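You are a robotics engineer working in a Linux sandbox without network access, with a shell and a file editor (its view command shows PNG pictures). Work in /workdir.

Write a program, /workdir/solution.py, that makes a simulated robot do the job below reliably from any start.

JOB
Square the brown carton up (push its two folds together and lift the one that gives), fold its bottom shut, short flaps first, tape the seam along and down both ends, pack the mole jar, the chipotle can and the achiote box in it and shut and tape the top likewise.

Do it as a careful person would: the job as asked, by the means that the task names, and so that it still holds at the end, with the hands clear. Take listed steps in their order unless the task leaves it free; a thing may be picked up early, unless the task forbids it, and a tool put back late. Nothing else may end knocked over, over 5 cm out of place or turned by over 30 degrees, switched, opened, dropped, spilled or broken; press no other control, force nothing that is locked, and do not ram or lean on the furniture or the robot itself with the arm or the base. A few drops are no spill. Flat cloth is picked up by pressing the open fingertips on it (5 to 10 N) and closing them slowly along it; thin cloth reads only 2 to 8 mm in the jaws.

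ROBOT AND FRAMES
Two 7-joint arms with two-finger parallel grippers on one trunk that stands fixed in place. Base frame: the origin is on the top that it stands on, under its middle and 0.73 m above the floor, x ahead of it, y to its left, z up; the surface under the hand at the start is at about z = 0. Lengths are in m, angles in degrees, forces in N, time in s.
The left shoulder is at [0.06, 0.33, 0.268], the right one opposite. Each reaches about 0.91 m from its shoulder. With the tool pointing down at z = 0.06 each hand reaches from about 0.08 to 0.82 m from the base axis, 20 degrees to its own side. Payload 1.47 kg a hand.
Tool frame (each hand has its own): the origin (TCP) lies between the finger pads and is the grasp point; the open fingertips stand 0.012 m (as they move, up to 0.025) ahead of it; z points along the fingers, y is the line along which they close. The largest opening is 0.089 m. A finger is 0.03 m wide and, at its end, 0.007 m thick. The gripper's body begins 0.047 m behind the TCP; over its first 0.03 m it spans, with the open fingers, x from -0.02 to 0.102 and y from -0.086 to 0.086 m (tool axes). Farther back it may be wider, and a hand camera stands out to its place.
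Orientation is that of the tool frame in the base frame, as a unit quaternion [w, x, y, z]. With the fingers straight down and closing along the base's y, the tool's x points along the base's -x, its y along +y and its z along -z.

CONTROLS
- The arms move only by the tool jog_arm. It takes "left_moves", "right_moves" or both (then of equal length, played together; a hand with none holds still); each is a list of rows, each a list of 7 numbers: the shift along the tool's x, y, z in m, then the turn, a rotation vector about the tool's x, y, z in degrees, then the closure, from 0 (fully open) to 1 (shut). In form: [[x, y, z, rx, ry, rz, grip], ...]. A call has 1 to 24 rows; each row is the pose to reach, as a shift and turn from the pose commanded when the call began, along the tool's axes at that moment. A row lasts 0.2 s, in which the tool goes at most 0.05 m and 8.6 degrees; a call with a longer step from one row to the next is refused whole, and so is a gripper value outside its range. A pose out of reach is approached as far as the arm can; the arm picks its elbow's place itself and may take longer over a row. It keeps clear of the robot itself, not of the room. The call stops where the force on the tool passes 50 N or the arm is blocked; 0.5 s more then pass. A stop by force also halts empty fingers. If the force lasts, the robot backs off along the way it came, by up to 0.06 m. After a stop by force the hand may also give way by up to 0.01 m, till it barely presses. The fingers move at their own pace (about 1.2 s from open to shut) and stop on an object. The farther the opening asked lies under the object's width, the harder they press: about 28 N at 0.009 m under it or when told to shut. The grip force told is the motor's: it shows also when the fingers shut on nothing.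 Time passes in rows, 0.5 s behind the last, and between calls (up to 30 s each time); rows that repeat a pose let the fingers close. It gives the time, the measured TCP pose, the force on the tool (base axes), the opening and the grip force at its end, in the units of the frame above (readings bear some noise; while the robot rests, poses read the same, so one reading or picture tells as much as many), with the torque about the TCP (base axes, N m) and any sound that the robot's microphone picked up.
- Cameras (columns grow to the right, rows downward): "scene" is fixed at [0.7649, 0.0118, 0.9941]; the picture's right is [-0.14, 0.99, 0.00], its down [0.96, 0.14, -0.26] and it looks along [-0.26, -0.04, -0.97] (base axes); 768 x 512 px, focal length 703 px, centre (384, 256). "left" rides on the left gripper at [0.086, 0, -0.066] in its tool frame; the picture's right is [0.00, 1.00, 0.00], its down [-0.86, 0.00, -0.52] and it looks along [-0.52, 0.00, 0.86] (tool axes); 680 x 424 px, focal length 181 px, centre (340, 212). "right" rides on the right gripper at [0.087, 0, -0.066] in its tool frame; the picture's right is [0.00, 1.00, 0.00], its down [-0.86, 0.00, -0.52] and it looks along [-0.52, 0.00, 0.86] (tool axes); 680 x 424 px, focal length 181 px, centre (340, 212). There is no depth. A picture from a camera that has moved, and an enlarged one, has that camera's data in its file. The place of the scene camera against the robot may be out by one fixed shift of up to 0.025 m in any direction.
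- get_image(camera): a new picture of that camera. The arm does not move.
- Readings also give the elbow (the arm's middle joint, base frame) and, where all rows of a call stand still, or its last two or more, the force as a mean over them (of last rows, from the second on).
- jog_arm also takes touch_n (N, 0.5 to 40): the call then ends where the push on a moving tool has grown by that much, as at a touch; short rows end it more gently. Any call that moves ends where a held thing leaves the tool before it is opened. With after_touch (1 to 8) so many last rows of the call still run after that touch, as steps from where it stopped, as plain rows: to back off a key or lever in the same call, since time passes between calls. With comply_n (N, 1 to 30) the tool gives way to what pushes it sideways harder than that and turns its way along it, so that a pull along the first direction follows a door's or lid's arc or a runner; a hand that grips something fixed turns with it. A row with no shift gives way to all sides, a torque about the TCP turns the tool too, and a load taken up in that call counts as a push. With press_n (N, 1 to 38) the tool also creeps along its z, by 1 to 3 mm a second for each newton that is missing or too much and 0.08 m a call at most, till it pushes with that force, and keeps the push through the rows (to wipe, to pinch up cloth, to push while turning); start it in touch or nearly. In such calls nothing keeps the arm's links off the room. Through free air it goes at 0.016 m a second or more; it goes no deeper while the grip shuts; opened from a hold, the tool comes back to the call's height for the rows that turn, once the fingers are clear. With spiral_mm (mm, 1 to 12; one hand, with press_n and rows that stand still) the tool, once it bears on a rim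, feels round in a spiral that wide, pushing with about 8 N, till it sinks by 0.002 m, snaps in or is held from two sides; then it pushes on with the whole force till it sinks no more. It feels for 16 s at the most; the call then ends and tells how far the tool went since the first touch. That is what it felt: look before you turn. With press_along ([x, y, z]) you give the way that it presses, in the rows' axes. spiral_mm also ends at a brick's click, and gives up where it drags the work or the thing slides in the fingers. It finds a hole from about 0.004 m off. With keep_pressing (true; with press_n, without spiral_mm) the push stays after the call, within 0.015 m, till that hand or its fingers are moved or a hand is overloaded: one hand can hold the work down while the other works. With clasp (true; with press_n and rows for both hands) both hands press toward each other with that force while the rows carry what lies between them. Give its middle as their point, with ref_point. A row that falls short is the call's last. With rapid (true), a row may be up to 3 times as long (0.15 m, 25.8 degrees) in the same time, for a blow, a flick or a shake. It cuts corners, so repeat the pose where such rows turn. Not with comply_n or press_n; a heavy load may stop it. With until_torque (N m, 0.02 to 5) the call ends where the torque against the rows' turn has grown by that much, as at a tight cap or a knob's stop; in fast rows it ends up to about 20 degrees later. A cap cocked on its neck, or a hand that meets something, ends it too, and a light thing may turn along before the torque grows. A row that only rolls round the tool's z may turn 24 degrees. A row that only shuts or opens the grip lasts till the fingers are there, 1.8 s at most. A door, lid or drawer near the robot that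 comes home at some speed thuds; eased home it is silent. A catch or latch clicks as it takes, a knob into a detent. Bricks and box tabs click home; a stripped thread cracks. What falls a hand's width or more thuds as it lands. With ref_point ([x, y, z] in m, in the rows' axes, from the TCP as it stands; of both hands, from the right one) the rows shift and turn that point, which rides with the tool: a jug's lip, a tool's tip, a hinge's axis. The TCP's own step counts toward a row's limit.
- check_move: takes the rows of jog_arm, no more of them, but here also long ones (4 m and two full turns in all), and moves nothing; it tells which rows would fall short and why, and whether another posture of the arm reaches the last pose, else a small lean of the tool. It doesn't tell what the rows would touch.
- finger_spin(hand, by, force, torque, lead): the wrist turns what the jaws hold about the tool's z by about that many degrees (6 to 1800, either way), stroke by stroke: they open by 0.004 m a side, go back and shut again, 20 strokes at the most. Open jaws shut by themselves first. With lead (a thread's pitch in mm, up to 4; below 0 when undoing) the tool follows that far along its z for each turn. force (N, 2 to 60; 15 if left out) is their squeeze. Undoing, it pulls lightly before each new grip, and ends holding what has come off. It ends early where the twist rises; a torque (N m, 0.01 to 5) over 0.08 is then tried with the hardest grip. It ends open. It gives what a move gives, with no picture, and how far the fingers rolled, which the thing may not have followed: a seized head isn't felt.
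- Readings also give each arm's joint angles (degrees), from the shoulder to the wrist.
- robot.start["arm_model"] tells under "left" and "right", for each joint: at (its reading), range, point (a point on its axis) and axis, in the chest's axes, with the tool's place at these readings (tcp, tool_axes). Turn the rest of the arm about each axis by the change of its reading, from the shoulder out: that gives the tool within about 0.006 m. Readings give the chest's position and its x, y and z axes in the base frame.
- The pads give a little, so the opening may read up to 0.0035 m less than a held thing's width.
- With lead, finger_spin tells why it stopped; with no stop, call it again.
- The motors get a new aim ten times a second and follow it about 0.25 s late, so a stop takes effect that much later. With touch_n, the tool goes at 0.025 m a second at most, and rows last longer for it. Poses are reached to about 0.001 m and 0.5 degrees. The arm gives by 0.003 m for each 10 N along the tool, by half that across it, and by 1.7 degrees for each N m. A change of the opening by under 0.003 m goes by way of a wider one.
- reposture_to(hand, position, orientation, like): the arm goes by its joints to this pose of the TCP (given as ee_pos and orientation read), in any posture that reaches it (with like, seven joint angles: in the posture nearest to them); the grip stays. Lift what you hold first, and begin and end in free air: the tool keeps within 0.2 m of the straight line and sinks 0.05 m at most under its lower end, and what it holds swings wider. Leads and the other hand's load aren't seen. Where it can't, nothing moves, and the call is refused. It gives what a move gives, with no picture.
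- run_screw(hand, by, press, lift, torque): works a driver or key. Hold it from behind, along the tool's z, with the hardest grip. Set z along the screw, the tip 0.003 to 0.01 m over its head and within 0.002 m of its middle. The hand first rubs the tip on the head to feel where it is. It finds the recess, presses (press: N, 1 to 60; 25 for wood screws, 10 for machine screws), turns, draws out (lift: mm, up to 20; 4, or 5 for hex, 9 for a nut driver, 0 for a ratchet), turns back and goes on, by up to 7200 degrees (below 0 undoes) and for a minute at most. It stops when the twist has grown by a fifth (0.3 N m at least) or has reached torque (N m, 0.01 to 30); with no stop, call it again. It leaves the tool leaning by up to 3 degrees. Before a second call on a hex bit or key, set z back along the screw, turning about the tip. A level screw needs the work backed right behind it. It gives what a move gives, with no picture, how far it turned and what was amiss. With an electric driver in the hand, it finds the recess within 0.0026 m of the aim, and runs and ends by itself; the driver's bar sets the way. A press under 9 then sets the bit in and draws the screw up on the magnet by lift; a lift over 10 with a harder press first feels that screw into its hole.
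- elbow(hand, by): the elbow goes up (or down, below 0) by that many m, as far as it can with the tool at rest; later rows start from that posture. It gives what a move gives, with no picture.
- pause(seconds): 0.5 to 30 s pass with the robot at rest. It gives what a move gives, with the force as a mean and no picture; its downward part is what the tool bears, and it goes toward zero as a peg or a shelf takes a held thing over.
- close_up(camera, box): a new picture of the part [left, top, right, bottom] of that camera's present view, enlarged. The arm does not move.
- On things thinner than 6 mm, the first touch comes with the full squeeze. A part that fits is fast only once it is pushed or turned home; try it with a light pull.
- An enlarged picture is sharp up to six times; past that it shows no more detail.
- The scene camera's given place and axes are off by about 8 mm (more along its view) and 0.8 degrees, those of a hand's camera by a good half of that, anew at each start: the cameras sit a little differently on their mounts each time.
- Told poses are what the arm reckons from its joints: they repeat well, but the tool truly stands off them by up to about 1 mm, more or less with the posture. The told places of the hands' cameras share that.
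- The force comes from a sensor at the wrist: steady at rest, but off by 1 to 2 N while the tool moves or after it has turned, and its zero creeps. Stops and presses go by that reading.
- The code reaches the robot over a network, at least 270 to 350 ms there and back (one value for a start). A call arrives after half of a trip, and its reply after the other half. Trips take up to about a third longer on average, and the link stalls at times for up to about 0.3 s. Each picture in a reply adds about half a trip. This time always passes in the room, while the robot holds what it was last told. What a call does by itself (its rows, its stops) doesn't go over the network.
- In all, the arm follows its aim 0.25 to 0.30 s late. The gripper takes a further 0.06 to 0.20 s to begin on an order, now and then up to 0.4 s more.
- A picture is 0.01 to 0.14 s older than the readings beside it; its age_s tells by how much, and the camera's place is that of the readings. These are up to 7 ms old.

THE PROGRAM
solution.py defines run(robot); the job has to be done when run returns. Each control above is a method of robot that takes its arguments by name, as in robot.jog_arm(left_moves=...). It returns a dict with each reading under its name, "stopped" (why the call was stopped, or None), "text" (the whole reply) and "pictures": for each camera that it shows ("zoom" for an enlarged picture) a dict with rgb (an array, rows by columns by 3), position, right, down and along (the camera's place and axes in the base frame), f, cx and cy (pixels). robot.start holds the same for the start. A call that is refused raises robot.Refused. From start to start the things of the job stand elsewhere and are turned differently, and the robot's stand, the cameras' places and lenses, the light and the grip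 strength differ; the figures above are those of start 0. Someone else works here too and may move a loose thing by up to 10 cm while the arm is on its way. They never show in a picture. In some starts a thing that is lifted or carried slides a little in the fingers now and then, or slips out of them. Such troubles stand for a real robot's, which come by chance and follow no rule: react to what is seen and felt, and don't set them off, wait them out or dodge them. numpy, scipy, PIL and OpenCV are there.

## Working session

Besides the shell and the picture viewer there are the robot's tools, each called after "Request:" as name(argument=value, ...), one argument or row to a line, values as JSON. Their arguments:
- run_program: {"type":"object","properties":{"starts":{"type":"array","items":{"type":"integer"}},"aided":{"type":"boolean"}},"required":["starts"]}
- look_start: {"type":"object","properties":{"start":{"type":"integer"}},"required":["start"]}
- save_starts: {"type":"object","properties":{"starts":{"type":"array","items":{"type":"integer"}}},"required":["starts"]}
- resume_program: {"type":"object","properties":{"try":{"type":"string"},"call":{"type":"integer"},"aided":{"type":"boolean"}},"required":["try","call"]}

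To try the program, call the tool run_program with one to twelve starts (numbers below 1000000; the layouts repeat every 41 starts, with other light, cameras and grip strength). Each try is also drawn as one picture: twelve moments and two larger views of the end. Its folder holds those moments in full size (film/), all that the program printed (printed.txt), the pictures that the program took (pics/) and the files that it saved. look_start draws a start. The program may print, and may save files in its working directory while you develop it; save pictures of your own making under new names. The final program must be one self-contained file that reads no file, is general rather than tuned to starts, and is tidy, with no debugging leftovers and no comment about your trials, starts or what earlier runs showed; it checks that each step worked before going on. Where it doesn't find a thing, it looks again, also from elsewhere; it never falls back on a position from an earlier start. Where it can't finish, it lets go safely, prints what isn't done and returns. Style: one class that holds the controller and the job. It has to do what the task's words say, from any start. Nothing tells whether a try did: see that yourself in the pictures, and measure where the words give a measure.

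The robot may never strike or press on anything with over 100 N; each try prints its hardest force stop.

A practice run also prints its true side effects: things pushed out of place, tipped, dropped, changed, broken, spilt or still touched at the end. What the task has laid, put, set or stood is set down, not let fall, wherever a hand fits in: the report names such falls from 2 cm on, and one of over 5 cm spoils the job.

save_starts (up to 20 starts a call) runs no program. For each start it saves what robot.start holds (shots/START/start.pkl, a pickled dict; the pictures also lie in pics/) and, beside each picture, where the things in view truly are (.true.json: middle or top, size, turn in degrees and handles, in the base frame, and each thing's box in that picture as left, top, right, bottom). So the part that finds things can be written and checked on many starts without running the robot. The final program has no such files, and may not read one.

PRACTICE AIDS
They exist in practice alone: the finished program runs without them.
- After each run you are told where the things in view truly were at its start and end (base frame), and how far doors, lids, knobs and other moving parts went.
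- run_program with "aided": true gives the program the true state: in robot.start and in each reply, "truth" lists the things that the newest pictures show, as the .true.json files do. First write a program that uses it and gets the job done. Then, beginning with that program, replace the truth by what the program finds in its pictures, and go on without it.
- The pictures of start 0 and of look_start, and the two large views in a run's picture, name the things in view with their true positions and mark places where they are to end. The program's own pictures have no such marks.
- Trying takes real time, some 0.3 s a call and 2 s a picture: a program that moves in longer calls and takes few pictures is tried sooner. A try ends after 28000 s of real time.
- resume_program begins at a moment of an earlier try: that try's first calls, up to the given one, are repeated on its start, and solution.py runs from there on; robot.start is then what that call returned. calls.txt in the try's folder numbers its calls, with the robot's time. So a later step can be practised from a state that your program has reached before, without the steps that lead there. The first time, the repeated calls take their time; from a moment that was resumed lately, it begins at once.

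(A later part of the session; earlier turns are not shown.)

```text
truly, at the start (base frame, m): mole jar middle [0.524, 0.332, 0.038], turned 68.0 degrees; brown carton inside top [0.677, -0.191, 0.089], turned 78.0 degrees; chipotle can middle [0.605, 0.282, 0.027], turned 50.0 degrees; achiote box middle [0.686, 0.232, 0.019], turned 62.0 degrees; carton leaflet middle [0.279, -0.008, 0.133], turned 86.0 degrees; brown carton back top flap middle [0.578, 0.005, 0.012], turned to 0.0 degrees (shut 90.0, open 0.0); brown carton left top flap middle [0.538, -0.196, 0.009], turned to 0.0 degrees (shut 90.0, open 0.0); brown carton front top flap middle [0.542, -0.161, 0.002], turned to 0.0 degrees (shut 90.0, open 0.0); aluminum tray middle [0.605, 0.282, 0.007], turned 58.0 degrees; brown carton left wall middle [0.626, -0.216, 0.009], turned to 2.0 degrees (shut 90.0, open 0.0); brown carton back wall middle [0.67, -0.015, 0.012], turned to 178.0 degrees (shut 90.0, open 0.0); brown carton left bottom flap middle [0.714, -0.235, 0.009], turned to 0.0 degrees (shut 90.0, open 0.0); dial middle [0.46, 0.56, 0.218], turned to 0.0 degrees (shut 0.0, open 355.0); kitchen timer middle [0.46, 0.56, 0.187], turned 80.0 degrees; brown carton front bottom flap middle [0.725, -0.201, 0.002], turned to 0.0 degrees (shut 90.0, open 0.0); brown carton back bottom flap middle [0.762, -0.035, 0.012], turned to 0.0 degrees (shut 90.0, open 0.0)
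truly, at the end (base frame, m): brown carton middle [0.554, -0.045, 0.052], turned 97.0 degrees; brown carton right top flap middle [0.631, 0.047, 0.099], turned to 89.9 degrees (shut 90.0, open 0.0); brown carton right wall middle [0.624, 0.09, 0.052], turned to 88.0 degrees (shut 90.0, open 0.0); brown carton front top flap middle [0.597, -0.039, 0.103], turned to 90.1 degrees (shut 90.0, open 0.0); brown carton back top flap middle [0.683, -0.022, 0.103], turned to 90.0 degrees (shut 90.0, open 0.0); brown carton left top flap middle [0.649, -0.109, 0.099], turned to 90.7 degrees (shut 90.0, open 0.0); brown carton left wall middle [0.656, -0.152, 0.052], turned to 88.0 degrees (shut 90.0, open 0.0); aluminum tray middle [0.605, 0.282, 0.007], turned 58.0 degrees; red tape gun middle [0.631, -0.515, 0.029], turned 173.0 degrees; brown carton back wall middle [0.726, -0.017, 0.052], turned to 92.0 degrees (shut 90.0, open 0.0); carton leaflet middle [0.279, -0.008, 0.133], turned 86.0 degrees; dial middle [0.46, 0.56, 0.218], turned to 0.0 degrees (shut 0.0, open 355.0); kitchen timer middle [0.46, 0.56, 0.187], turned 80.0 degrees
truly, parts that move: brown carton back top flap turns from 90 (shut) to 0 (open) degrees: 0 at the start, -0.9 to 90.3 on the way, 90 at the end; brown carton left top flap turns from 90 (shut) to 0 (open) degrees: 0 at the start, 0 to 149.3 on the way, 90.7 at the end; brown carton front top flap turns from 90 (shut) to 0 (open) degrees: 0 at the start, -1.3 to 90.1 on the way, 90.1 at the end; brown carton left wall turns from 90 (shut) to 0 (open) degrees: 2 at the start, 2 to 135 on the way, 88 at the end; brown carton back wall turns from 90 (shut) to 0 (open) degrees: 178 at the start, 45 to 178 on the way, 92 at the end; brown carton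 left bottom flap turns from 90 (shut) to 0 (open) degrees: 0 at the start, 0 to 148 on the way, 89.7 at the end; dial turns from 0 (shut) to 355 (open) degrees: 0 at the start, 0 to 0 on the way, 0 at the end; brown carton front bottom flap turns from 90 (shut) to 0 (open) degrees: 0 at the start, 0 to 90.1 on the way, 90 at the end
The carton is packed, and taped shut at the bottom and the top.

start 58207: the program ran to its end; ended at 1202 s after 610 calls; force stops 0; side effects: none; picture: runs/075_start58207/film.png
truly, at the start (base frame, m): mole jar middle [0.545, 0.305, 0.038], turned -69.0 degrees; brown carton inside top [0.606, -0.166, 0.089], turned 91.0 degrees; chipotle can middle [0.451, 0.287, 0.027], turned -87.0 degrees; achiote box middle [0.358, 0.269, 0.019], turned -75.0 degrees; carton leaflet middle [0.243, -0.103, 0.133], turned 86.0 degrees; brown carton left top flap middle [0.472, -0.204, 0.009], turned to 0.0 degrees (shut 90.0, open 0.0); brown carton front top flap middle [0.468, -0.169, 0.002], turned to 0.0 degrees (shut 90.0, open 0.0); brown carton left wall middle [0.562, -0.202, 0.009], turned to 2.0 degrees (shut 90.0, open 0.0); brown carton back top flap middle [0.465, 0.001, 0.012], turned to 0.0 degrees (shut 90.0, open 0.0); aluminum tray middle [0.451, 0.287, 0.007], turned -79.0 degrees; brown carton back wall middle [0.558, 0.003, 0.012], turned to 178.0 degrees (shut 90.0, open 0.0); brown carton left bottom flap middle [0.652, -0.201, 0.009], turned to 0.0 degrees (shut 90.0, open 0.0); brown carton front bottom flap middle [0.656, -0.165, 0.002], turned to 0.0 degrees (shut 90.0, open 0.0); brown carton back bottom flap middle [0.652, 0.005, 0.012], turned to 0.0 degrees (shut 90.0, open 0.0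); red tape gun middle [0.508, -0.499, 0.029], turned 172.0 degrees; dial middle [0.36, 0.56, 0.218], turned to 0.0 degrees (shut 0.0, open 355.0)
truly, at the end (base frame, m): brown carton middle [0.443, -0.13, 0.052], turned 95.0 degrees; brown carton left top flap middle [0.534, -0.198, 0.099], turned to 90.7 degrees (shut 90.0, open 0.0); brown carton left wall middle [0.54, -0.241, 0.052], turned to 88.0 degrees (shut 90.0, open 0.0); brown carton front top flap middle [0.486, -0.126, 0.103], turned to 90.2 degrees (shut 90.0, open 0.0); brown carton right top flap middle [0.523, -0.041, 0.099], turned to 90.0 degrees (shut 90.0, open 0.0); brown carton back top flap middle [0.572, -0.113, 0.103], turned to 90.0 degrees (shut 90.0, open 0.0); brown carton right wall middle [0.518, 0.002, 0.052], turned to 88.0 degrees (shut 90.0, open 0.0); aluminum tray middle [0.451, 0.287, 0.007], turned -79.0 degrees; red tape gun middle [0.509, -0.506, 0.029], turned 176.0 degrees; brown carton back wall middle [0.615, -0.109, 0.052], turned to 92.0 degrees (shut 90.0, open 0.0); carton leaflet middle [0.243, -0.103, 0.133], turned 86.0 degrees; dial middle [0.36, 0.56, 0.218], turned to 0.0 degrees (shut 0.0, open 355.0); kitchen timer middle [0.36, 0.56, 0.187], turned 80.0 degrees
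truly, parts that move: brown carton left top flap turns from 90 (shut) to 0 (open) degrees: 0 at the start, 0 to 149.3 on the way, 90.7 at the end; brown carton front top flap turns from 90 (shut) to 0 (open) degrees: 0 at the start, -0.3 to 90.3 on the way, 90.2 at the end; brown carton left wall turns from 90 (shut) to 0 (open) degrees: 2 at the start, 2 to 135 on the way, 88 at the end; brown carton back top flap turns from 90 (shut) to 0 (open) degrees: 0 at the start, -1.3 to 90.3 on the way, 90 at the end; brown carton back wall turns from 90 (shut) to 0 (open) degrees: 178 at the start, 45 to 178 on the way, 92 at the end; brown carton left bottom flap turns from 90 (shut) to 0 (open) degrees: 0 at the start, 0 to 149.1 on the way, 89.7 at the end; brown carton front bottom flap turns from 90 (shut) to 0 (open) degrees: 0 at the start, 0 to 90.3 on the way, 90 at the end; brown carton back bottom flap turns from 90 (shut) to 0 (open) degrees: 0 at the start, 0 to 90.3 on the way, 90 at the end
The carton is packed, and taped shut at the bottom and the top.

start 241043: the program ran to its end; ended at 1245 s after 660 calls; force stops 0; side effects: none; picture: runs/075_start241043/film.png
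truly, at the start (base frame, m): mole jar middle [0.583, 0.303, 0.038], turned -56.0 degrees; brown carton inside top [0.569, -0.19, 0.089], turned 65.0 degrees; chipotle can middle [0.496, 0.265, 0.027], turned -74.0 degrees; achiote box middle [0.409, 0.227, 0.019], turned -62.0 degrees; carton leaflet middle [0.254, -0.122, 0.133], turned 91.0 degrees; brown carton left top flap middle [0.432, -0.165, 0.009], turned to 0.0 degrees (shut 90.0, open 0.0); brown carton front top flap middle [0.443, -0.131, 0.002], turned to 0.0 degrees (shut 90.0, open 0.0); brown carton left wall middle [0.514, -0.203, 0.009], turned to 2.0 degrees (shut 90.0, open 0.0); brown carton left bottom flap middle [0.595, -0.241, 0.009], turned to 0.0 degrees (shut 90.0, open 0.0); brown carton front bottom flap middle [0.613, -0.21, 0.002], turned to 0.0 degrees (shut 90.0, open 0.0); brown carton back top flap middle [0.515, 0.023, 0.012], turned to 0.0 degrees (shut 90.0, open 0.0); brown carton back wall middle [0.6, -0.017, 0.012], turned to 178.0 degrees (shut 90.0, open 0.0); aluminum tray middle [0.496, 0.265, 0.007], turned -66.0 degrees; red tape gun middle [0.551, -0.452, 0.029], turned -165.0 degrees; brown carton back bottom flap middle [0.685, -0.056, 0.012], turned to 0.0 degrees (shut 90.0, open 0.0); dial middle [0.41, 0.56, 0.218], turned to 0.0 degrees (shut 0.0, open 355.0)
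truly, at the end (base frame, m): brown carton middle [0.403, -0.174, 0.052], turned 104.0 degrees; brown carton left top flap middle [0.505, -0.227, 0.098], turned to 90.9 degrees (shut 90.0, open 0.0); brown carton left wall middle [0.516, -0.269, 0.052], turned to 88.3 degrees (shut 90.0, open 0.0); brown carton front top flap middle [0.445, -0.163, 0.103], turned to 90.3 degrees (shut 90.0, open 0.0); brown carton back top flap middle [0.529, -0.138, 0.103], turned to 90.1 degrees (shut 90.0, open 0.0); brown carton right top flap middle [0.469, -0.074, 0.098], turned to 91.9 degrees (shut 90.0, open 0.0); red tape gun middle [0.554, -0.457, 0.029], turned -164.0 degrees; brown carton right wall middle [0.458, -0.032, 0.052], turned to 88.3 degrees (shut 90.0, open 0.0); aluminum tray middle [0.496, 0.265, 0.007], turned -66.0 degrees; brown carton back wall middle [0.571, -0.127, 0.052], turned to 91.7 degrees (shut 90.0, open 0.0); carton leaflet middle [0.254, -0.122, 0.133], turned 91.0 degrees; dial middle [0.41, 0.56, 0.218], turned to 0.0 degrees (shut 0.0, open 355.0); kitchen timer middle [0.41, 0.56, 0.187], turned 80.0 degrees
truly, parts that move: brown carton left top flap turns from 90 (shut) to 0 (open) degrees: 0 at the start, 0 to 149.4 on the way, 90.9 at the end; brown carton front top flap turns from 90 (shut) to 0 (open) degrees: 0 at the start, -0.1 to 90.3 on the way, 90.3 at the end; brown carton left wall turns from 90 (shut) to 0 (open) degrees: 2 at the start, 2 to 135 on the way, 88.3 at the end; brown carton left bottom flap turns from 90 (shut) to 0 (open) degrees: 0 at the start, 0 to 149.9 on the way, 89.7 at the end; brown carton front bottom flap turns from 90 (shut) to 0 (open) degrees: 0 at the start, 0 to 90.3 on the way, 90 at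 the end; brown carton back top flap turns from 90 (shut) to 0 (open) degrees: 0 at the start, -1.1 to 90.4 on the way, 90.1 at the end; brown carton back wall turns from 90 (shut) to 0 (open) degrees: 178 at the start, 45 to 178 on the way, 91.7 at the end; brown carton back bottom flap turns from 90 (shut) to 0 (open) degrees: 0 at the start, 0 to 90.3 on the way, 90 at the end
The carton is packed, and taped shut at the bottom and the top.

start 655448: the program ran to its end; ended at 1335 s after 722 calls; force stops 0; side effects: none; picture: runs/075_start655448/film.png
truly, at the start (base frame, m): mole jar middle [0.328, 0.205, 0.038], turned 136.0 degrees; brown carton inside top [0.597, -0.222, 0.089], turned 85.0 degrees; chipotle can middle [0.405, 0.261, 0.027], turned 118.0 degrees; achiote box middle [0.482, 0.317, 0.019], turned 130.0 degrees; carton leaflet middle [0.22, -0.125, 0.133], turned 90.0 degrees; brown carton front top flap middle [0.459, -0.211, 0.002], turned to 0.0 degrees (shut 90.0, open 0.0); brown carton left top flap middle [0.46, -0.246, 0.009], turned to 0.0 degrees (shut 90.0, open 0.0); brown carton back top flap middle [0.473, -0.042, 0.012], turned to 0.0 degrees (shut 90.0, open 0.0); brown carton left wall middle [0.55, -0.254, 0.009], turned to 2.0 degrees (shut 90.0, open 0.0); brown carton back wall middle [0.567, -0.049, 0.012], turned to 178.0 degrees (shut 90.0, open 0.0); aluminum tray middle [0.405, 0.261, 0.007], turned 126.0 degrees; brown carton left bottom flap middle [0.64, -0.261, 0.009], turned to 0.0 degrees (shut 90.0, open 0.0); brown carton front bottom flap middle [0.647, -0.226, 0.002], turned to 0.0 degrees (shut 90.0, open 0.0); brown carton back bottom flap middle [0.66, -0.057, 0.012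], turned to 0.0 degrees (shut 90.0, open 0.0); red tape gun middle [0.51, -0.465, 0.029], turned 180.0 degrees
truly, at the end (base frame, m): brown carton middle [0.456, -0.01, 0.052], turned 95.0 degrees; brown carton right top flap middle [0.536, 0.079, 0.099], turned to 90.7 degrees (shut 90.0, open 0.0); brown carton front top flap middle [0.499, -0.006, 0.103], turned to 90.1 degrees (shut 90.0, open 0.0); brown carton right wall middle [0.531, 0.122, 0.052], turned to 88.1 degrees (shut 90.0, open 0.0); brown carton back top flap middle [0.585, 0.007, 0.103], turned to 89.9 degrees (shut 90.0, open 0.0); brown carton left top flap middle [0.548, -0.078, 0.099], turned to 90.5 degrees (shut 90.0, open 0.0); brown carton back wall middle [0.628, 0.011, 0.052], turned to 91.9 degrees (shut 90.0, open 0.0); red tape gun middle [0.513, -0.484, 0.029], turned -179.0 degrees; brown carton left wall middle [0.553, -0.121, 0.052], turned to 88.1 degrees (shut 90.0, open 0.0); aluminum tray middle [0.405, 0.261, 0.007], turned 126.0 degrees; carton leaflet middle [0.22, -0.125, 0.133], turned 90.0 degrees; dial middle [0.36, 0.56, 0.218], turned to 0.0 degrees (shut 0.0, open 355.0); kitchen timer middle [0.36, 0.56, 0.187], turned 80.0 degrees
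truly, parts that move: brown carton front top flap turns from 90 (shut) to 0 (open) degrees: 0 at the start, -1.5 to 90.3 on the way, 90.1 at the end; brown carton left top flap turns from 90 (shut) to 0 (open) degrees: 0 at the start, 0 to 149.1 on the way, 90.5 at the end; brown carton back top flap turns from 90 (shut) to 0 (open) degrees: 0 at the start, -1.7 to 90.3 on the way, 89.9 at the end; brown carton left wall turns from 90 (shut) to 0 (open) degrees: 2 at the start, 2 to 135 on the way, 88.1 at the end; brown carton back wall turns from 90 (shut) to 0 (open) degrees: 178 at the start, 45 to 178 on the way, 91.9 at the end; brown carton left bottom flap turns from 90 (shut) to 0 (open) degrees: 0 at the start, 0 to 150 on the way, 89.7 at the end; brown carton front bottom flap turns from 90 (shut) to 0 (open) degrees: 0 at the start, 0 to 90.3 on the way, 90 at the end; brown carton back bottom flap turns from 90 (shut) to 0 (open) degrees: 0 at the start, 0 to 90.3 on the way, 90 at the end
Trying to pack the mole jar: the mole jar has slipped from the fingers.
Trying to pack the achiote box: the achiote box does not go in.
Trying to pack the achiote box: the achiote box does not go in.
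The carton is packed, and taped shut at the bottom and the top.

start 705634: the program ran to its end; ended at 1201 s after 648 calls; force stops 0; side effects: none; picture: runs/075_start705634/film.png
truly, at the start (base frame, m): mole jar middle [0.575, 0.199, 0.038], turned -100.0 degrees; brown carton inside top [0.622, -0.215, 0.089], turned 85.0 degrees; chipotle can middle [0.486, 0.232, 0.027], turned -118.0 degrees; achiote box middle [0.397, 0.264, 0.019], turned -106.0 degrees; carton leaflet middle [0.242, -0.208, 0.133], turned 90.0 degrees; brown carton left top flap middle [0.484, -0.237, 0.009], turned to 0.0 degrees (shut 90.0, open 0.0); brown carton front top flap middle [0.484, -0.202, 0.002], turned to 0.0 degrees (shut 90.0, open 0.0); brown carton left wall middle [0.574, -0.246, 0.009], turned to 2.0 degrees (shut 90.0, open 0.0); red tape gun middle [0.542, -0.442, 0.029], turned 175.0 degrees; brown carton back top flap middle [0.5, -0.033, 0.012], turned to 0.0 degrees (shut 90.0, open 0.0); brown carton left bottom flap middle [0.664, -0.254, 0.009], turned to 0.0 degrees (shut 90.0, open 0.0); brown carton front bottom flap middle [0.671, -0.22, 0.002], turned to 0.0 degrees (shut 90.0, open 0.0); brown carton back wall middle [0.593, -0.042, 0.012], turned to 178.0 degrees (shut 90.0, open 0.0); aluminum tray middle [0.486, 0.232, 0.007], turned -110.0 degrees; brown carton back bottom flap middle [0.687, -0.051, 0.012], turned to 0.0 degrees (shut 90.0, open 0.0); dial middle [0.36, 0.56, 0.218], turned to 0.0 degrees (shut 0.0, open 355.0)
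truly, at the end (base frame, m): brown carton middle [0.427, -0.128, 0.052], turned 93.0 degrees; brown carton left top flap middle [0.516, -0.199, 0.098], turned to 91.9 degrees (shut 90.0, open 0.0); brown carton left wall middle [0.52, -0.242, 0.052], turned to 88.1 degrees (shut 90.0, open 0.0); brown carton front top flap middle [0.47, -0.125, 0.103], turned to 90.1 degrees (shut 90.0, open 0.0); brown carton right top flap middle [0.51, -0.042, 0.099], turned to 90.4 degrees (shut 90.0, open 0.0); brown carton back top flap middle [0.557, -0.115, 0.103], turned to 89.9 degrees (shut 90.0, open 0.0); brown carton right wall middle [0.507, 0.001, 0.052], turned to 88.1 degrees (shut 90.0, open 0.0); red tape gun middle [0.543, -0.444, 0.029], turned 176.0 degrees; aluminum tray middle [0.486, 0.232, 0.007], turned -110.0 degrees; brown carton back wall middle [0.6, -0.113, 0.052], turned to 91.9 degrees (shut 90.0, open 0.0); carton leaflet middle [0.242, -0.208, 0.133], turned 90.0 degrees; dial middle [0.36, 0.56, 0.218], turned to 0.0 degrees (shut 0.0, open 355.0); kitchen timer middle [0.36, 0.56, 0.187], turned 80.0 degrees
truly, parts that move: brown carton left top flap turns from 90 (shut) to 0 (open) degrees: 0 at the start, 0 to 151.1 on the way, 91.9 at the end; brown carton front top flap turns from 90 (shut) to 0 (open) degrees: 0 at the start, -0.6 to 90.2 on the way, 90.1 at the end; brown carton left wall turns from 90 (shut) to 0 (open) degrees: 2 at the start, 2 to 135 on the way, 88.1 at the end; brown carton back top flap turns from 90 (shut) to 0 (open) degrees: 0 at the start, -1.3 to 90.3 on the way, 89.9 at the end; brown carton left bottom flap turns from 90 (shut) to 0 (open) degrees: 0 at the start, 0 to 150.6 on the way, 89.7 at the end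; brown carton front bottom flap turns from 90 (shut) to 0 (open) degrees: 0 at the start, 0 to 90.3 on the way, 90 at the end; brown carton back wall turns from 90 (shut) to 0 (open) degrees: 178 at the start, 45 to 178 on the way, 91.9 at the end; brown carton back bottom flap turns from 90 (shut) to 0 (open) degrees: 0 at the start, 0 to 90.3 on the way, 90 at the end
The carton is packed, and taped shut at the bottom and the top.

start 135427: the program ran to its end; ended at 1158 s after 623 calls; force stops 0; side effects: none; picture: runs/075_start135427/film.png
truly, at the start (base frame, m): mole jar middle [0.583, 0.303, 0.038], turned -56.0 degrees; brown carton inside top [0.569, -0.19, 0.089], turned 65.0 degrees; chipotle can middle [0.496, 0.265, 0.027], turned -74.0 degrees; achiote box middle [0.409, 0.227, 0.019], turned -62.0 degrees; carton leaflet middle [0.254, -0.122, 0.133], turned 91.0 degrees; brown carton left top flap middle [0.432, -0.165, 0.009], turned to 0.0 degrees (shut 90.0, open 0.0); aluminum tray middle [0.496, 0.265, 0.007], turned -66.0 degrees; brown carton left wall middle [0.514, -0.203, 0.009], turned to 2.0 degrees (shut 90.0, open 0.0); brown carton front top flap middle [0.443, -0.131, 0.002], turned to 0.0 degrees (shut 90.0, open 0.0); brown carton left bottom flap middle [0.595, -0.241, 0.009], turned to 0.0 degrees (shut 90.0, open 0.0); brown carton back top flap middle [0.515, 0.023, 0.012], turned to 0.0 degrees (shut 90.0, open 0.0); brown carton front bottom flap middle [0.613, -0.21, 0.002], turned to 0.0 degrees (shut 90.0, open 0.0); kitchen timer middle [0.41, 0.56, 0.187], turned 80.0 degrees; red tape gun middle [0.551, -0.452, 0.029], turned -165.0 degrees; brown carton back wall middle [0.6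, -0.017, 0.012], turned to 178.0 degrees (shut 90.0, open 0.0); brown carton back bottom flap middle [0.685, -0.056, 0.012], turned to 0.0 degrees (shut 90.0, open 0.0)
truly, at the end (base frame, m): brown carton middle [0.411, -0.19, 0.052], turned 96.0 degrees; brown carton left top flap middle [0.503, -0.258, 0.099], turned to 90.2 degrees (shut 90.0, open 0.0); brown carton front top flap middle [0.454, -0.186, 0.103], turned to 90.1 degrees (shut 90.0, open 0.0); brown carton back top flap middle [0.54, -0.173, 0.103], turned to 90.0 degrees (shut 90.0, open 0.0); brown carton left wall middle [0.509, -0.301, 0.052], turned to 88.3 degrees (shut 90.0, open 0.0); brown carton right top flap middle [0.49, -0.101, 0.099], turned to 90.2 degrees (shut 90.0, open 0.0); brown carton back wall middle [0.583, -0.169, 0.052], turned to 91.7 degrees (shut 90.0, open 0.0); red tape gun middle [0.553, -0.461, 0.029], turned -165.0 degrees; aluminum tray middle [0.496, 0.265, 0.007], turned -66.0 degrees; brown carton right wall middle [0.485, -0.058, 0.052], turned to 88.3 degrees (shut 90.0, open 0.0); carton leaflet middle [0.254, -0.122, 0.133], turned 91.0 degrees; kitchen timer middle [0.41, 0.56, 0.187], turned 80.0 degrees
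truly, parts that move: brown carton left top flap turns from 90 (shut) to 0 (open) degrees: 0 at the start, 0 to 148.6 on the way, 90.2 at the end; brown carton left wall turns from 90 (shut) to 0 (open) degrees: 2 at the start, 2 to 135 on the way, 88.3 at the end; brown carton front top flap turns from 90 (shut) to 0 (open) degrees: 0 at the start, -0.4 to 90.1 on the way, 90.1 at the end; brown carton left bottom flap turns from 90 (shut) to 0 (open) degrees: 0 at the start, 0 to 149 on the way, 89.7 at the end; brown carton back top flap turns from 90 (shut) to 0 (open) degrees: 0 at the start, -1.4 to 90.3 on the way, 90 at the end; brown carton front bottom flap turns from 90 (shut) to 0 (open) degrees: 0 at the start, 0 to 90.1 on the way, 90 at the end; brown carton back wall turns from 90 (shut) to 0 (open) degrees: 178 at the start, 45 to 178 on the way, 91.7 at the end; brown carton back bottom flap turns from 90 (shut) to 0 (open) degrees: 0 at the start, 0 to 90.3 on the way, 90 at the end
The carton is packed, and taped shut at the bottom and the top.

start 807337: the program ran to its end; ended at 1161 s after 613 calls; force stops 0; side effects: none; picture: runs/075_start807337/film.png
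truly, at the start (base frame, m): mole jar middle [0.629, 0.315, 0.038], turned -51.0 degrees; brown carton inside top [0.693, -0.157, 0.089], turned 107.0 degrees; chipotle can middle [0.546, 0.269, 0.027], turned -69.0 degrees; achiote box middle [0.463, 0.223, 0.019], turned -57.0 degrees; carton leaflet middle [0.238, -0.019, 0.133], turned 89.0 degrees; brown carton back top flap middle [0.511, -0.035, 0.012], turned to 0.0 degrees (shut 90.0, open 0.0); brown carton front top flap middle [0.56, -0.197, 0.002], turned to 0.0 degrees (shut 90.0, open 0.0); brown carton left top flap middle [0.574, -0.23, 0.009], turned to 0.0 degrees (shut 90.0, open 0.0); brown carton back wall middle [0.601, -0.007, 0.012], turned to 178.0 degrees (shut 90.0, open 0.0); aluminum tray middle [0.546, 0.269, 0.007], turned -61.0 degrees; brown carton left wall middle [0.66, -0.203, 0.009], turned to 2.0 degrees (shut 90.0, open 0.0); dial middle [0.46, 0.56, 0.218], turned to 0.0 degrees (shut 0.0, open 355.0)
truly, at the end (base frame, m): brown carton middle [0.386, -0.175, 0.052], turned 105.0 degrees; brown carton left top flap middle [0.488, -0.228, 0.098], turned to 91.3 degrees (shut 90.0, open 0.0); brown carton left wall middle [0.5, -0.269, 0.052], turned to 88.6 degrees (shut 90.0, open 0.0); brown carton front top flap middle [0.427, -0.164, 0.103], turned to 90.2 degrees (shut 90.0, open 0.0); brown carton back top flap middle [0.511, -0.138, 0.103], turned to 90.1 degrees (shut 90.0, open 0.0); brown carton right top flap middle [0.45, -0.075, 0.098], turned to 91.0 degrees (shut 90.0, open 0.0); red tape gun middle [0.608, -0.447, 0.029], turned 175.0 degrees; brown carton back wall middle [0.553, -0.127, 0.052], turned to 91.4 degrees (shut 90.0, open 0.0); brown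 carton right wall middle [0.438, -0.033, 0.052], turned to 88.6 degrees (shut 90.0, open 0.0); aluminum tray middle [0.546, 0.269, 0.007], turned -61.0 degrees; carton leaflet middle [0.238, -0.019, 0.133], turned 89.0 degrees; dial middle [0.46, 0.56, 0.218], turned to 0.0 degrees (shut 0.0, open 355.0); kitchen timer middle [0.46, 0.56, 0.187], turned 80.0 degrees
truly, parts that move: brown carton back top flap turns from 90 (shut) to 0 (open) degrees: 0 at the start, -1.6 to 90.3 on the way, 90.1 at the end; brown carton front top flap turns from 90 (shut) to 0 (open) degrees: 0 at the start, -0.6 to 90.3 on the way, 90.2 at the end; brown carton left top flap turns from 90 (shut) to 0 (open) degrees: 0 at the start, 0 to 150.1 on the way, 91.3 at the end; brown carton back wall turns from 90 (shut) to 0 (open) degrees: 178 at the start, 45 to 178 on the way, 91.4 at the end; brown carton left wall turns from 90 (shut) to 0 (open) degrees: 2 at the start, 2 to 135 on the way, 88.6 at the end; dial turns from 0 (shut) to 355 (open) degrees: 0 at the start, 0 to 0 on the way, 0 at the end; brown carton left bottom flap turns from 90 (shut) to 0 (open) degrees: 0 at the start, 0 to 148.6 on the way, 89.7 at the end; brown carton front bottom flap turns from 90 (shut) to 0 (open) degrees: 0 at the start, 0 to 90.3 on the way, 90 at the end
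The carton is packed, and taped shut at the bottom and the top.

start 584792: the program ran to its end; ended at 1234 s after 637 calls; force stops 0; side effects: none; picture: runs/075_start584792/film.png
truly, at the start (base frame, m): mole jar middle [0.426, 0.257, 0.038], turned 85.0 degrees; brown carton inside top [0.603, -0.244, 0.089], turned 86.0 degrees; chipotle can middle [0.518, 0.232, 0.027], turned 67.0 degrees; achiote box middle [0.61, 0.207, 0.019], turned 79.0 degrees; carton leaflet middle [0.22, -0.125, 0.133], turned 90.0 degrees; brown carton back top flap middle [0.476, -0.066, 0.012], turned to 0.0 degrees (shut 90.0, open 0.0); aluminum tray middle [0.518, 0.232, 0.007], turned 75.0 degrees; brown carton front top flap middle [0.464, -0.235, 0.002], turned to 0.0 degrees (shut 90.0, open 0.0); brown carton left top flap middle [0.466, -0.27, 0.009], turned to 0.0 degrees (shut 90.0, open 0.0); brown carton back wall middle [0.569, -0.072, 0.012], turned to 178.0 degrees (shut 90.0, open 0.0); brown carton left wall middle [0.556, -0.276, 0.009], turned to 2.0 degrees (shut 90.0, open 0.0); brown carton back bottom flap middle [0.663, -0.078, 0.012], turned to 0.0 degrees (shut 90.0, open 0.0)
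truly, at the end (base frame, m): brown carton middle [0.455, -0.039, 0.052], turned 94.0 degrees; brown carton right top flap middle [0.537, 0.049, 0.098], turned to 91.4 degrees (shut 90.0, open 0.0); brown carton right wall middle [0.532, 0.092, 0.052], turned to 87.9 degrees (shut 90.0, open 0.0); brown carton front top flap middle [0.498, -0.036, 0.103], turned to 90.2 degrees (shut 90.0, open 0.0); brown carton back top flap middle [0.585, -0.024, 0.103], turned to 90.0 degrees (shut 90.0, open 0.0); brown carton left top flap middle [0.546, -0.109, 0.099], turned to 90.0 degrees (shut 90.0, open 0.0); brown carton left wall middle [0.55, -0.151, 0.052], turned to 87.9 degrees (shut 90.0, open 0.0); aluminum tray middle [0.518, 0.232, 0.007], turned 75.0 degrees; red tape gun middle [0.515, -0.471, 0.029], turned -180.0 degrees; brown carton back wall middle [0.628, -0.021, 0.052], turned to 92.1 degrees (shut 90.0, open 0.0); carton leaflet middle [0.22, -0.125, 0.133], turned 90.0 degrees; dial middle [0.36, 0.56, 0.218], turned to 0.0 degrees (shut 0.0, open 355.0); kitchen timer middle [0.36, 0.56, 0.187], turned 80.0 degrees
truly, parts that move: brown carton back top flap turns from 90 (shut) to 0 (open) degrees: 0 at the start, -2 to 90.3 on the way, 90 at the end; brown carton front top flap turns from 90 (shut) to 0 (open) degrees: 0 at the start, -0.9 to 90.3 on the way, 90.2 at the end; brown carton left top flap turns from 90 (shut) to 0 (open) degrees: 0 at the start, 0 to 148 on the way, 90 at the end; brown carton back wall turns from 90 (shut) to 0 (open) degrees: 178 at the start, 45 to 178 on the way, 92.1 at the end; brown carton left wall turns from 90 (shut) to 0 (open) degrees: 2 at the start, 2 to 135 on the way, 87.9 at the end; brown carton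 back bottom flap turns from 90 (shut) to 0 (open) degrees: 0 at the start, 0 to 90.3 on the way, 90 at the end; brown carton left bottom flap turns from 90 (shut) to 0 (open) degrees: 0 at the start, 0 to 149.1 on the way, 89.7 at the end; brown carton front bottom flap turns from 90 (shut) to 0 (open) degrees: 0 at the start, 0 to 90.1 on the way, 90 at the end
The carton is packed, and taped shut at the bottom and the top.

start 614272: the program ran to its end; ended at 361 s after 201 calls; force stops 0; side effects: tape gun on the floor; picture: runs/075_start614272/film.png
truly, at the start (base frame, m): brown carton middle [0.511, -0.202, 0.002], turned 75.0 degrees; mole jar middle [0.511, 0.21, 0.038], turned -74.0 degrees; brown carton inside top [0.554, -0.214, 0.089], turned 75.0 degrees; chipotle can middle [0.416, 0.2, 0.027], turned -92.0 degrees; achiote box middle [0.322, 0.19, 0.019], turned -80.0 degrees; carton leaflet middle [0.245, -0.144, 0.133], turned 92.0 degrees; aluminum tray middle [0.416, 0.2, 0.007], turned -84.0 degrees; brown carton back top flap middle [0.463, -0.014, 0.012], turned to 0.0 degrees (shut 90.0, open 0.0); brown carton left top flap middle [0.415, -0.213, 0.009], turned to 0.0 degrees (shut 90.0, open 0.0); brown carton back wall middle [0.554, -0.038, 0.012], turned to 178.0 degrees (shut 90.0, open 0.0); brown carton front top flap middle [0.42, -0.178, 0.002], turned to 0.0 degrees (shut 90.0, open 0.0); brown carton left wall middle [0.502, -0.236, 0.009], turned to 2.0 degrees (shut 90.0, open 0.0); brown carton back bottom flap middle [0.645, -0.062, 0.012], turned to 0.0 degrees (shut 90.0, open 0.0); brown carton left bottom flap middle [0.588, -0.259, 0.009], turned to 0.0 degrees (shut 90.0, open 0.0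); brown carton front bottom flap middle [0.601, -0.226, 0.002], turned to 0.0 degrees (shut 90.0, open 0.0)
truly, at the end (base frame, m): brown carton middle [0.547, -0.093, 0.137], turned 97.0 degrees; mole jar middle [0.511, 0.21, 0.038], turned -74.0 degrees; brown carton inside top [0.461, -0.105, 0.181], turned 97.0 degrees; chipotle can middle [0.416, 0.2, 0.027], turned -92.0 degrees; brown carton left bottom flap middle [0.472, -0.179, 0.183], turned to 90.3 degrees (shut 90.0, open 0.0); brown carton left wall middle [0.476, -0.222, 0.137], turned to 87.7 degrees (shut 90.0, open 0.0); brown carton right wall middle [0.445, 0.019, 0.137], turned to 87.7 degrees (shut 90.0, open 0.0); brown carton right bottom flap middle [0.449, -0.024, 0.183], turned to 90.9 degrees (shut 90.0, open 0.0); brown carton front bottom flap middle [0.513, -0.098, 0.213], turned to 53.2 degrees (shut 90.0, open 0.0); brown carton back bottom flap middle [0.408, -0.105, 0.213], turned to 53.4 degrees (shut 90.0, open 0.0); dial middle [0.36, 0.56, 0.218], turned to 0.0 degrees (shut 0.0, open 355.0); kitchen timer middle [0.36, 0.56, 0.187], turned 80.0 degrees; brown carton left top flap middle [0.476, -0.222, 0.047], turned to 0.6 degrees (shut 90.0, open 0.0); aluminum tray middle [0.416, 0.2, 0.007], turned -84.0 degrees; brown carton right top flap middle [0.445, 0.019, 0.047], turned to -0.0 degrees (shut 90.0, open 0.0); brown carton back wall middle [0.374, -0.109, 0.137], turned to 92.3 degrees (shut 90.0, open 0.0)
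truly, parts that move: brown carton back top flap turns from 90 (shut) to 0 (open) degrees: 0 at the start, 0 to 1.8 on the way, 1.5 at the end; brown carton left top flap turns from 90 (shut) to 0 (open) degrees: 0 at the start, 0 to 0.7 on the way, 0.6 at the end; brown carton back wall turns from 90 (shut) to 0 (open) degrees: 178 at the start, 45 to 178 on the way, 92.3 at the end; brown carton front top flap turns from 90 (shut) to 0 (open) degrees: 0 at the start, -0.6 to 0.8 on the way, 0.4 at the end; brown carton left wall turns from 90 (shut) to 0 (open) degrees: 2 at the start, 2 to 135 on the way, 87.7 at the end; brown carton back bottom flap turns from 90 (shut) to 0 (open) degrees: 0 at the start, 0 to 90.3 on the way, 53.4 at the end; brown carton left bottom flap turns from 90 (shut) to 0 (open) degrees: 0 at the start, 0 to 148.8 on the way, 90.3 at the end; brown carton front bottom flap turns from 90 (shut) to 0 (open) degrees: 0 at the start, 0 to 90.3 on the way, 53.2 at the end
Trying to tape the first half of the bottom seam: the tape gun has slipped from the fingers.
Trying to tape the first half of the bottom seam: the tape gun is not to be seen as it should be.
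Trying to tape the first half of the bottom seam: the tape gun is not to be seen as it should be.
Trying to tape the first half of the bottom seam: the tape gun is not to be seen as it should be.
Trying to tape the first half of the bottom seam: the tape gun is not to be seen as it should be.
Not done: tape the first half of the bottom seam; turn the carton round; tape the second half of the bottom seam; lay it on its side; stand it upright; pack the mole jar; pack the chipotle can; pack the achiote box; set the carton straight to shut its top; fold the short top flaps; fold the long top flaps; tape the first half of the top seam; turn the carton round; tape the second half of the top seam; take the hands away.
```

```bash
cd /workdir; cat dev/verify.py; python3 dev/verify.py 075; cmp solution.py final_075.py; grep -h -i "force\|fall\|fell" runs/075_*/printed.txt | head; ls runs/075_start655448/pics | grep png | tr '\n' ' '
```

```text
"""verify.py RUN [starts]: bottom seam (scene, right), goods (left), top seam (scene, right) of final-build tries -> /tmp/v0.png..."""
import sys,glob,os
from PIL import Image,ImageDraw
rows=[]
for d in sorted(glob.glob('/workdir/runs/%s_*'%sys.argv[1])):
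    if sys.argv[2:] and not any(d.endswith(s) for s in sys.argv[2:]): continue
    F=sorted(glob.glob(d+'/pics/*.png'),key=lambda f:int(os.path.basename(f).split('_')[0])); G=[]; last=-9
    for f in F:
        n,c=os.path.basename(f)[:-4].split('_'); n=int(n)
        if n>last+1 or c in G[-1]: G.append({})
        G[-1][c]=f; last=n
    K=[''.join(sorted(c[0] for c in g)) for g in G]
    if 'ls' not in K: continue
    a=K.index('ls'); b=len(K)-1-K[::-1].index('ls')
    s=[i for i in range(2,len(K)) if K[i-2:i+1]==['r','r','lrs']]
    bo=max(i for i in s if i<a); rs=[i for i in range(b,len(K)) if K[i]=='rs']
    g=min(rs[0]-4,len(K)-1) if rs else min(b+2,len(K)-1)
    rows.append((d.split('start')[1],[G[bo]['scene'],G[bo]['right'],G[g].get('left'),G[-1].get('scene'),G[-1].get('right')]))
w,h=380,245
for k in range(0,len(rows),6):
    R=rows[k:k+6]; W=Image.new('RGB',(5*w,len(R)*h))
    for j,(n,fs) in enumerate(R):
        for i,f in enumerate(fs):
            if not f: continue
            im=Image.open(f).convert('RGB')
            im=im.crop((130,60,640,400)) if 'scene' in f else im.crop((110,30,570,330))
            im=im.resize((w,h),Image.LANCZOS); ImageDraw.Draw(im).text((3,3),n+' '+os.path.basename(f),fill=(255,255,0)); W.paste(im,(i*w,j*h))
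    W.save('/tmp/v%d.png'%(k//6))
000_left.png 000_right.png 000_scene.png 008_scene.png 009_left.png 010_right.png 015_scene.png 016_left.png 017_right.png 039_scene.png 040_left.png 041_right.png 051_scene.png 052_left.png 053_right.png 063_scene.png 064_left.png 065_right.png 077_scene.png 078_left.png 079_right.png 099_scene.png 100_left.png 101_right.png 114_scene.png 115_left.png 116_right.png 136_scene.png 137_left.png 138_right.png 153_scene.png 154_left.png 155_right.png 160_scene.png 161_right.png 165_right.png 169_right.png 196_scene.png 197_left.png 198_right.png 202_scene.png 203_left.png 204_right.png 220_scene.png 221_left.png 222_right.png 241_scene.png 242_left.png 243_right.png 257_scene.png 258_left.png 259_right.png 266_scene.png 267_right.png 271_right.png 278_right.png 309_scene.png 310_left.png 311_right.png 318_scene.png 319_left.png 320_right.png 328_scene.png 329_left.png 330_right.png 336_scene.png 337_left.png 338_right.png 346_scene.png 347_left.png 348_right.png 352_scene.png 353_left.png 359_scene.png 360_left.png 361_right.png 364_scene.png 365_left.png 371_scene.png 372_left.png 373_right.png 381_scene.png 382_left.png 383_right.png 387_scene.png 388_left.png 394_scene.png 395_left.png 396_right.png 404_scene.png 405_left.png 406_right.png 412_scene.png 413_left.png 419_scene.png 420_left.png 421_right.png 435_scene.png 436_left.png 437_right.png 440_scene.png 441_left.png 447_scene.png 448_left.png 449_right.png 463_scene.png 464_left.png 465_right.png 468_scene.png 469_left.png 475_scene.png 476_left.png 477_right.png 485_scene.png 486_left.png 487_right.png 501_scene.png 502_left.png 503_right.png 513_scene.png 514_left.png 515_right.png 526_scene.png 527_left.png 528_right.png 545_scene.png 546_left.png 547_right.png 558_scene.png 559_left.png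 560_right.png 577_scene.png 578_left.png 579_right.png 592_scene.png 593_left.png 594_right.png 599_scene.png 600_right.png 604_right.png 611_right.png 642_scene.png 643_left.png 644_right.png 651_scene.png 652_left.png 653_right.png 668_scene.png 669_left.png 670_right.png 686_scene.png 687_left.png 688_right.png 701_scene.png 702_left.png 703_right.png 710_scene.png 711_right.png 715_right.png 718_right.png 754_scene.png 755_left.png 756_right.png 
```

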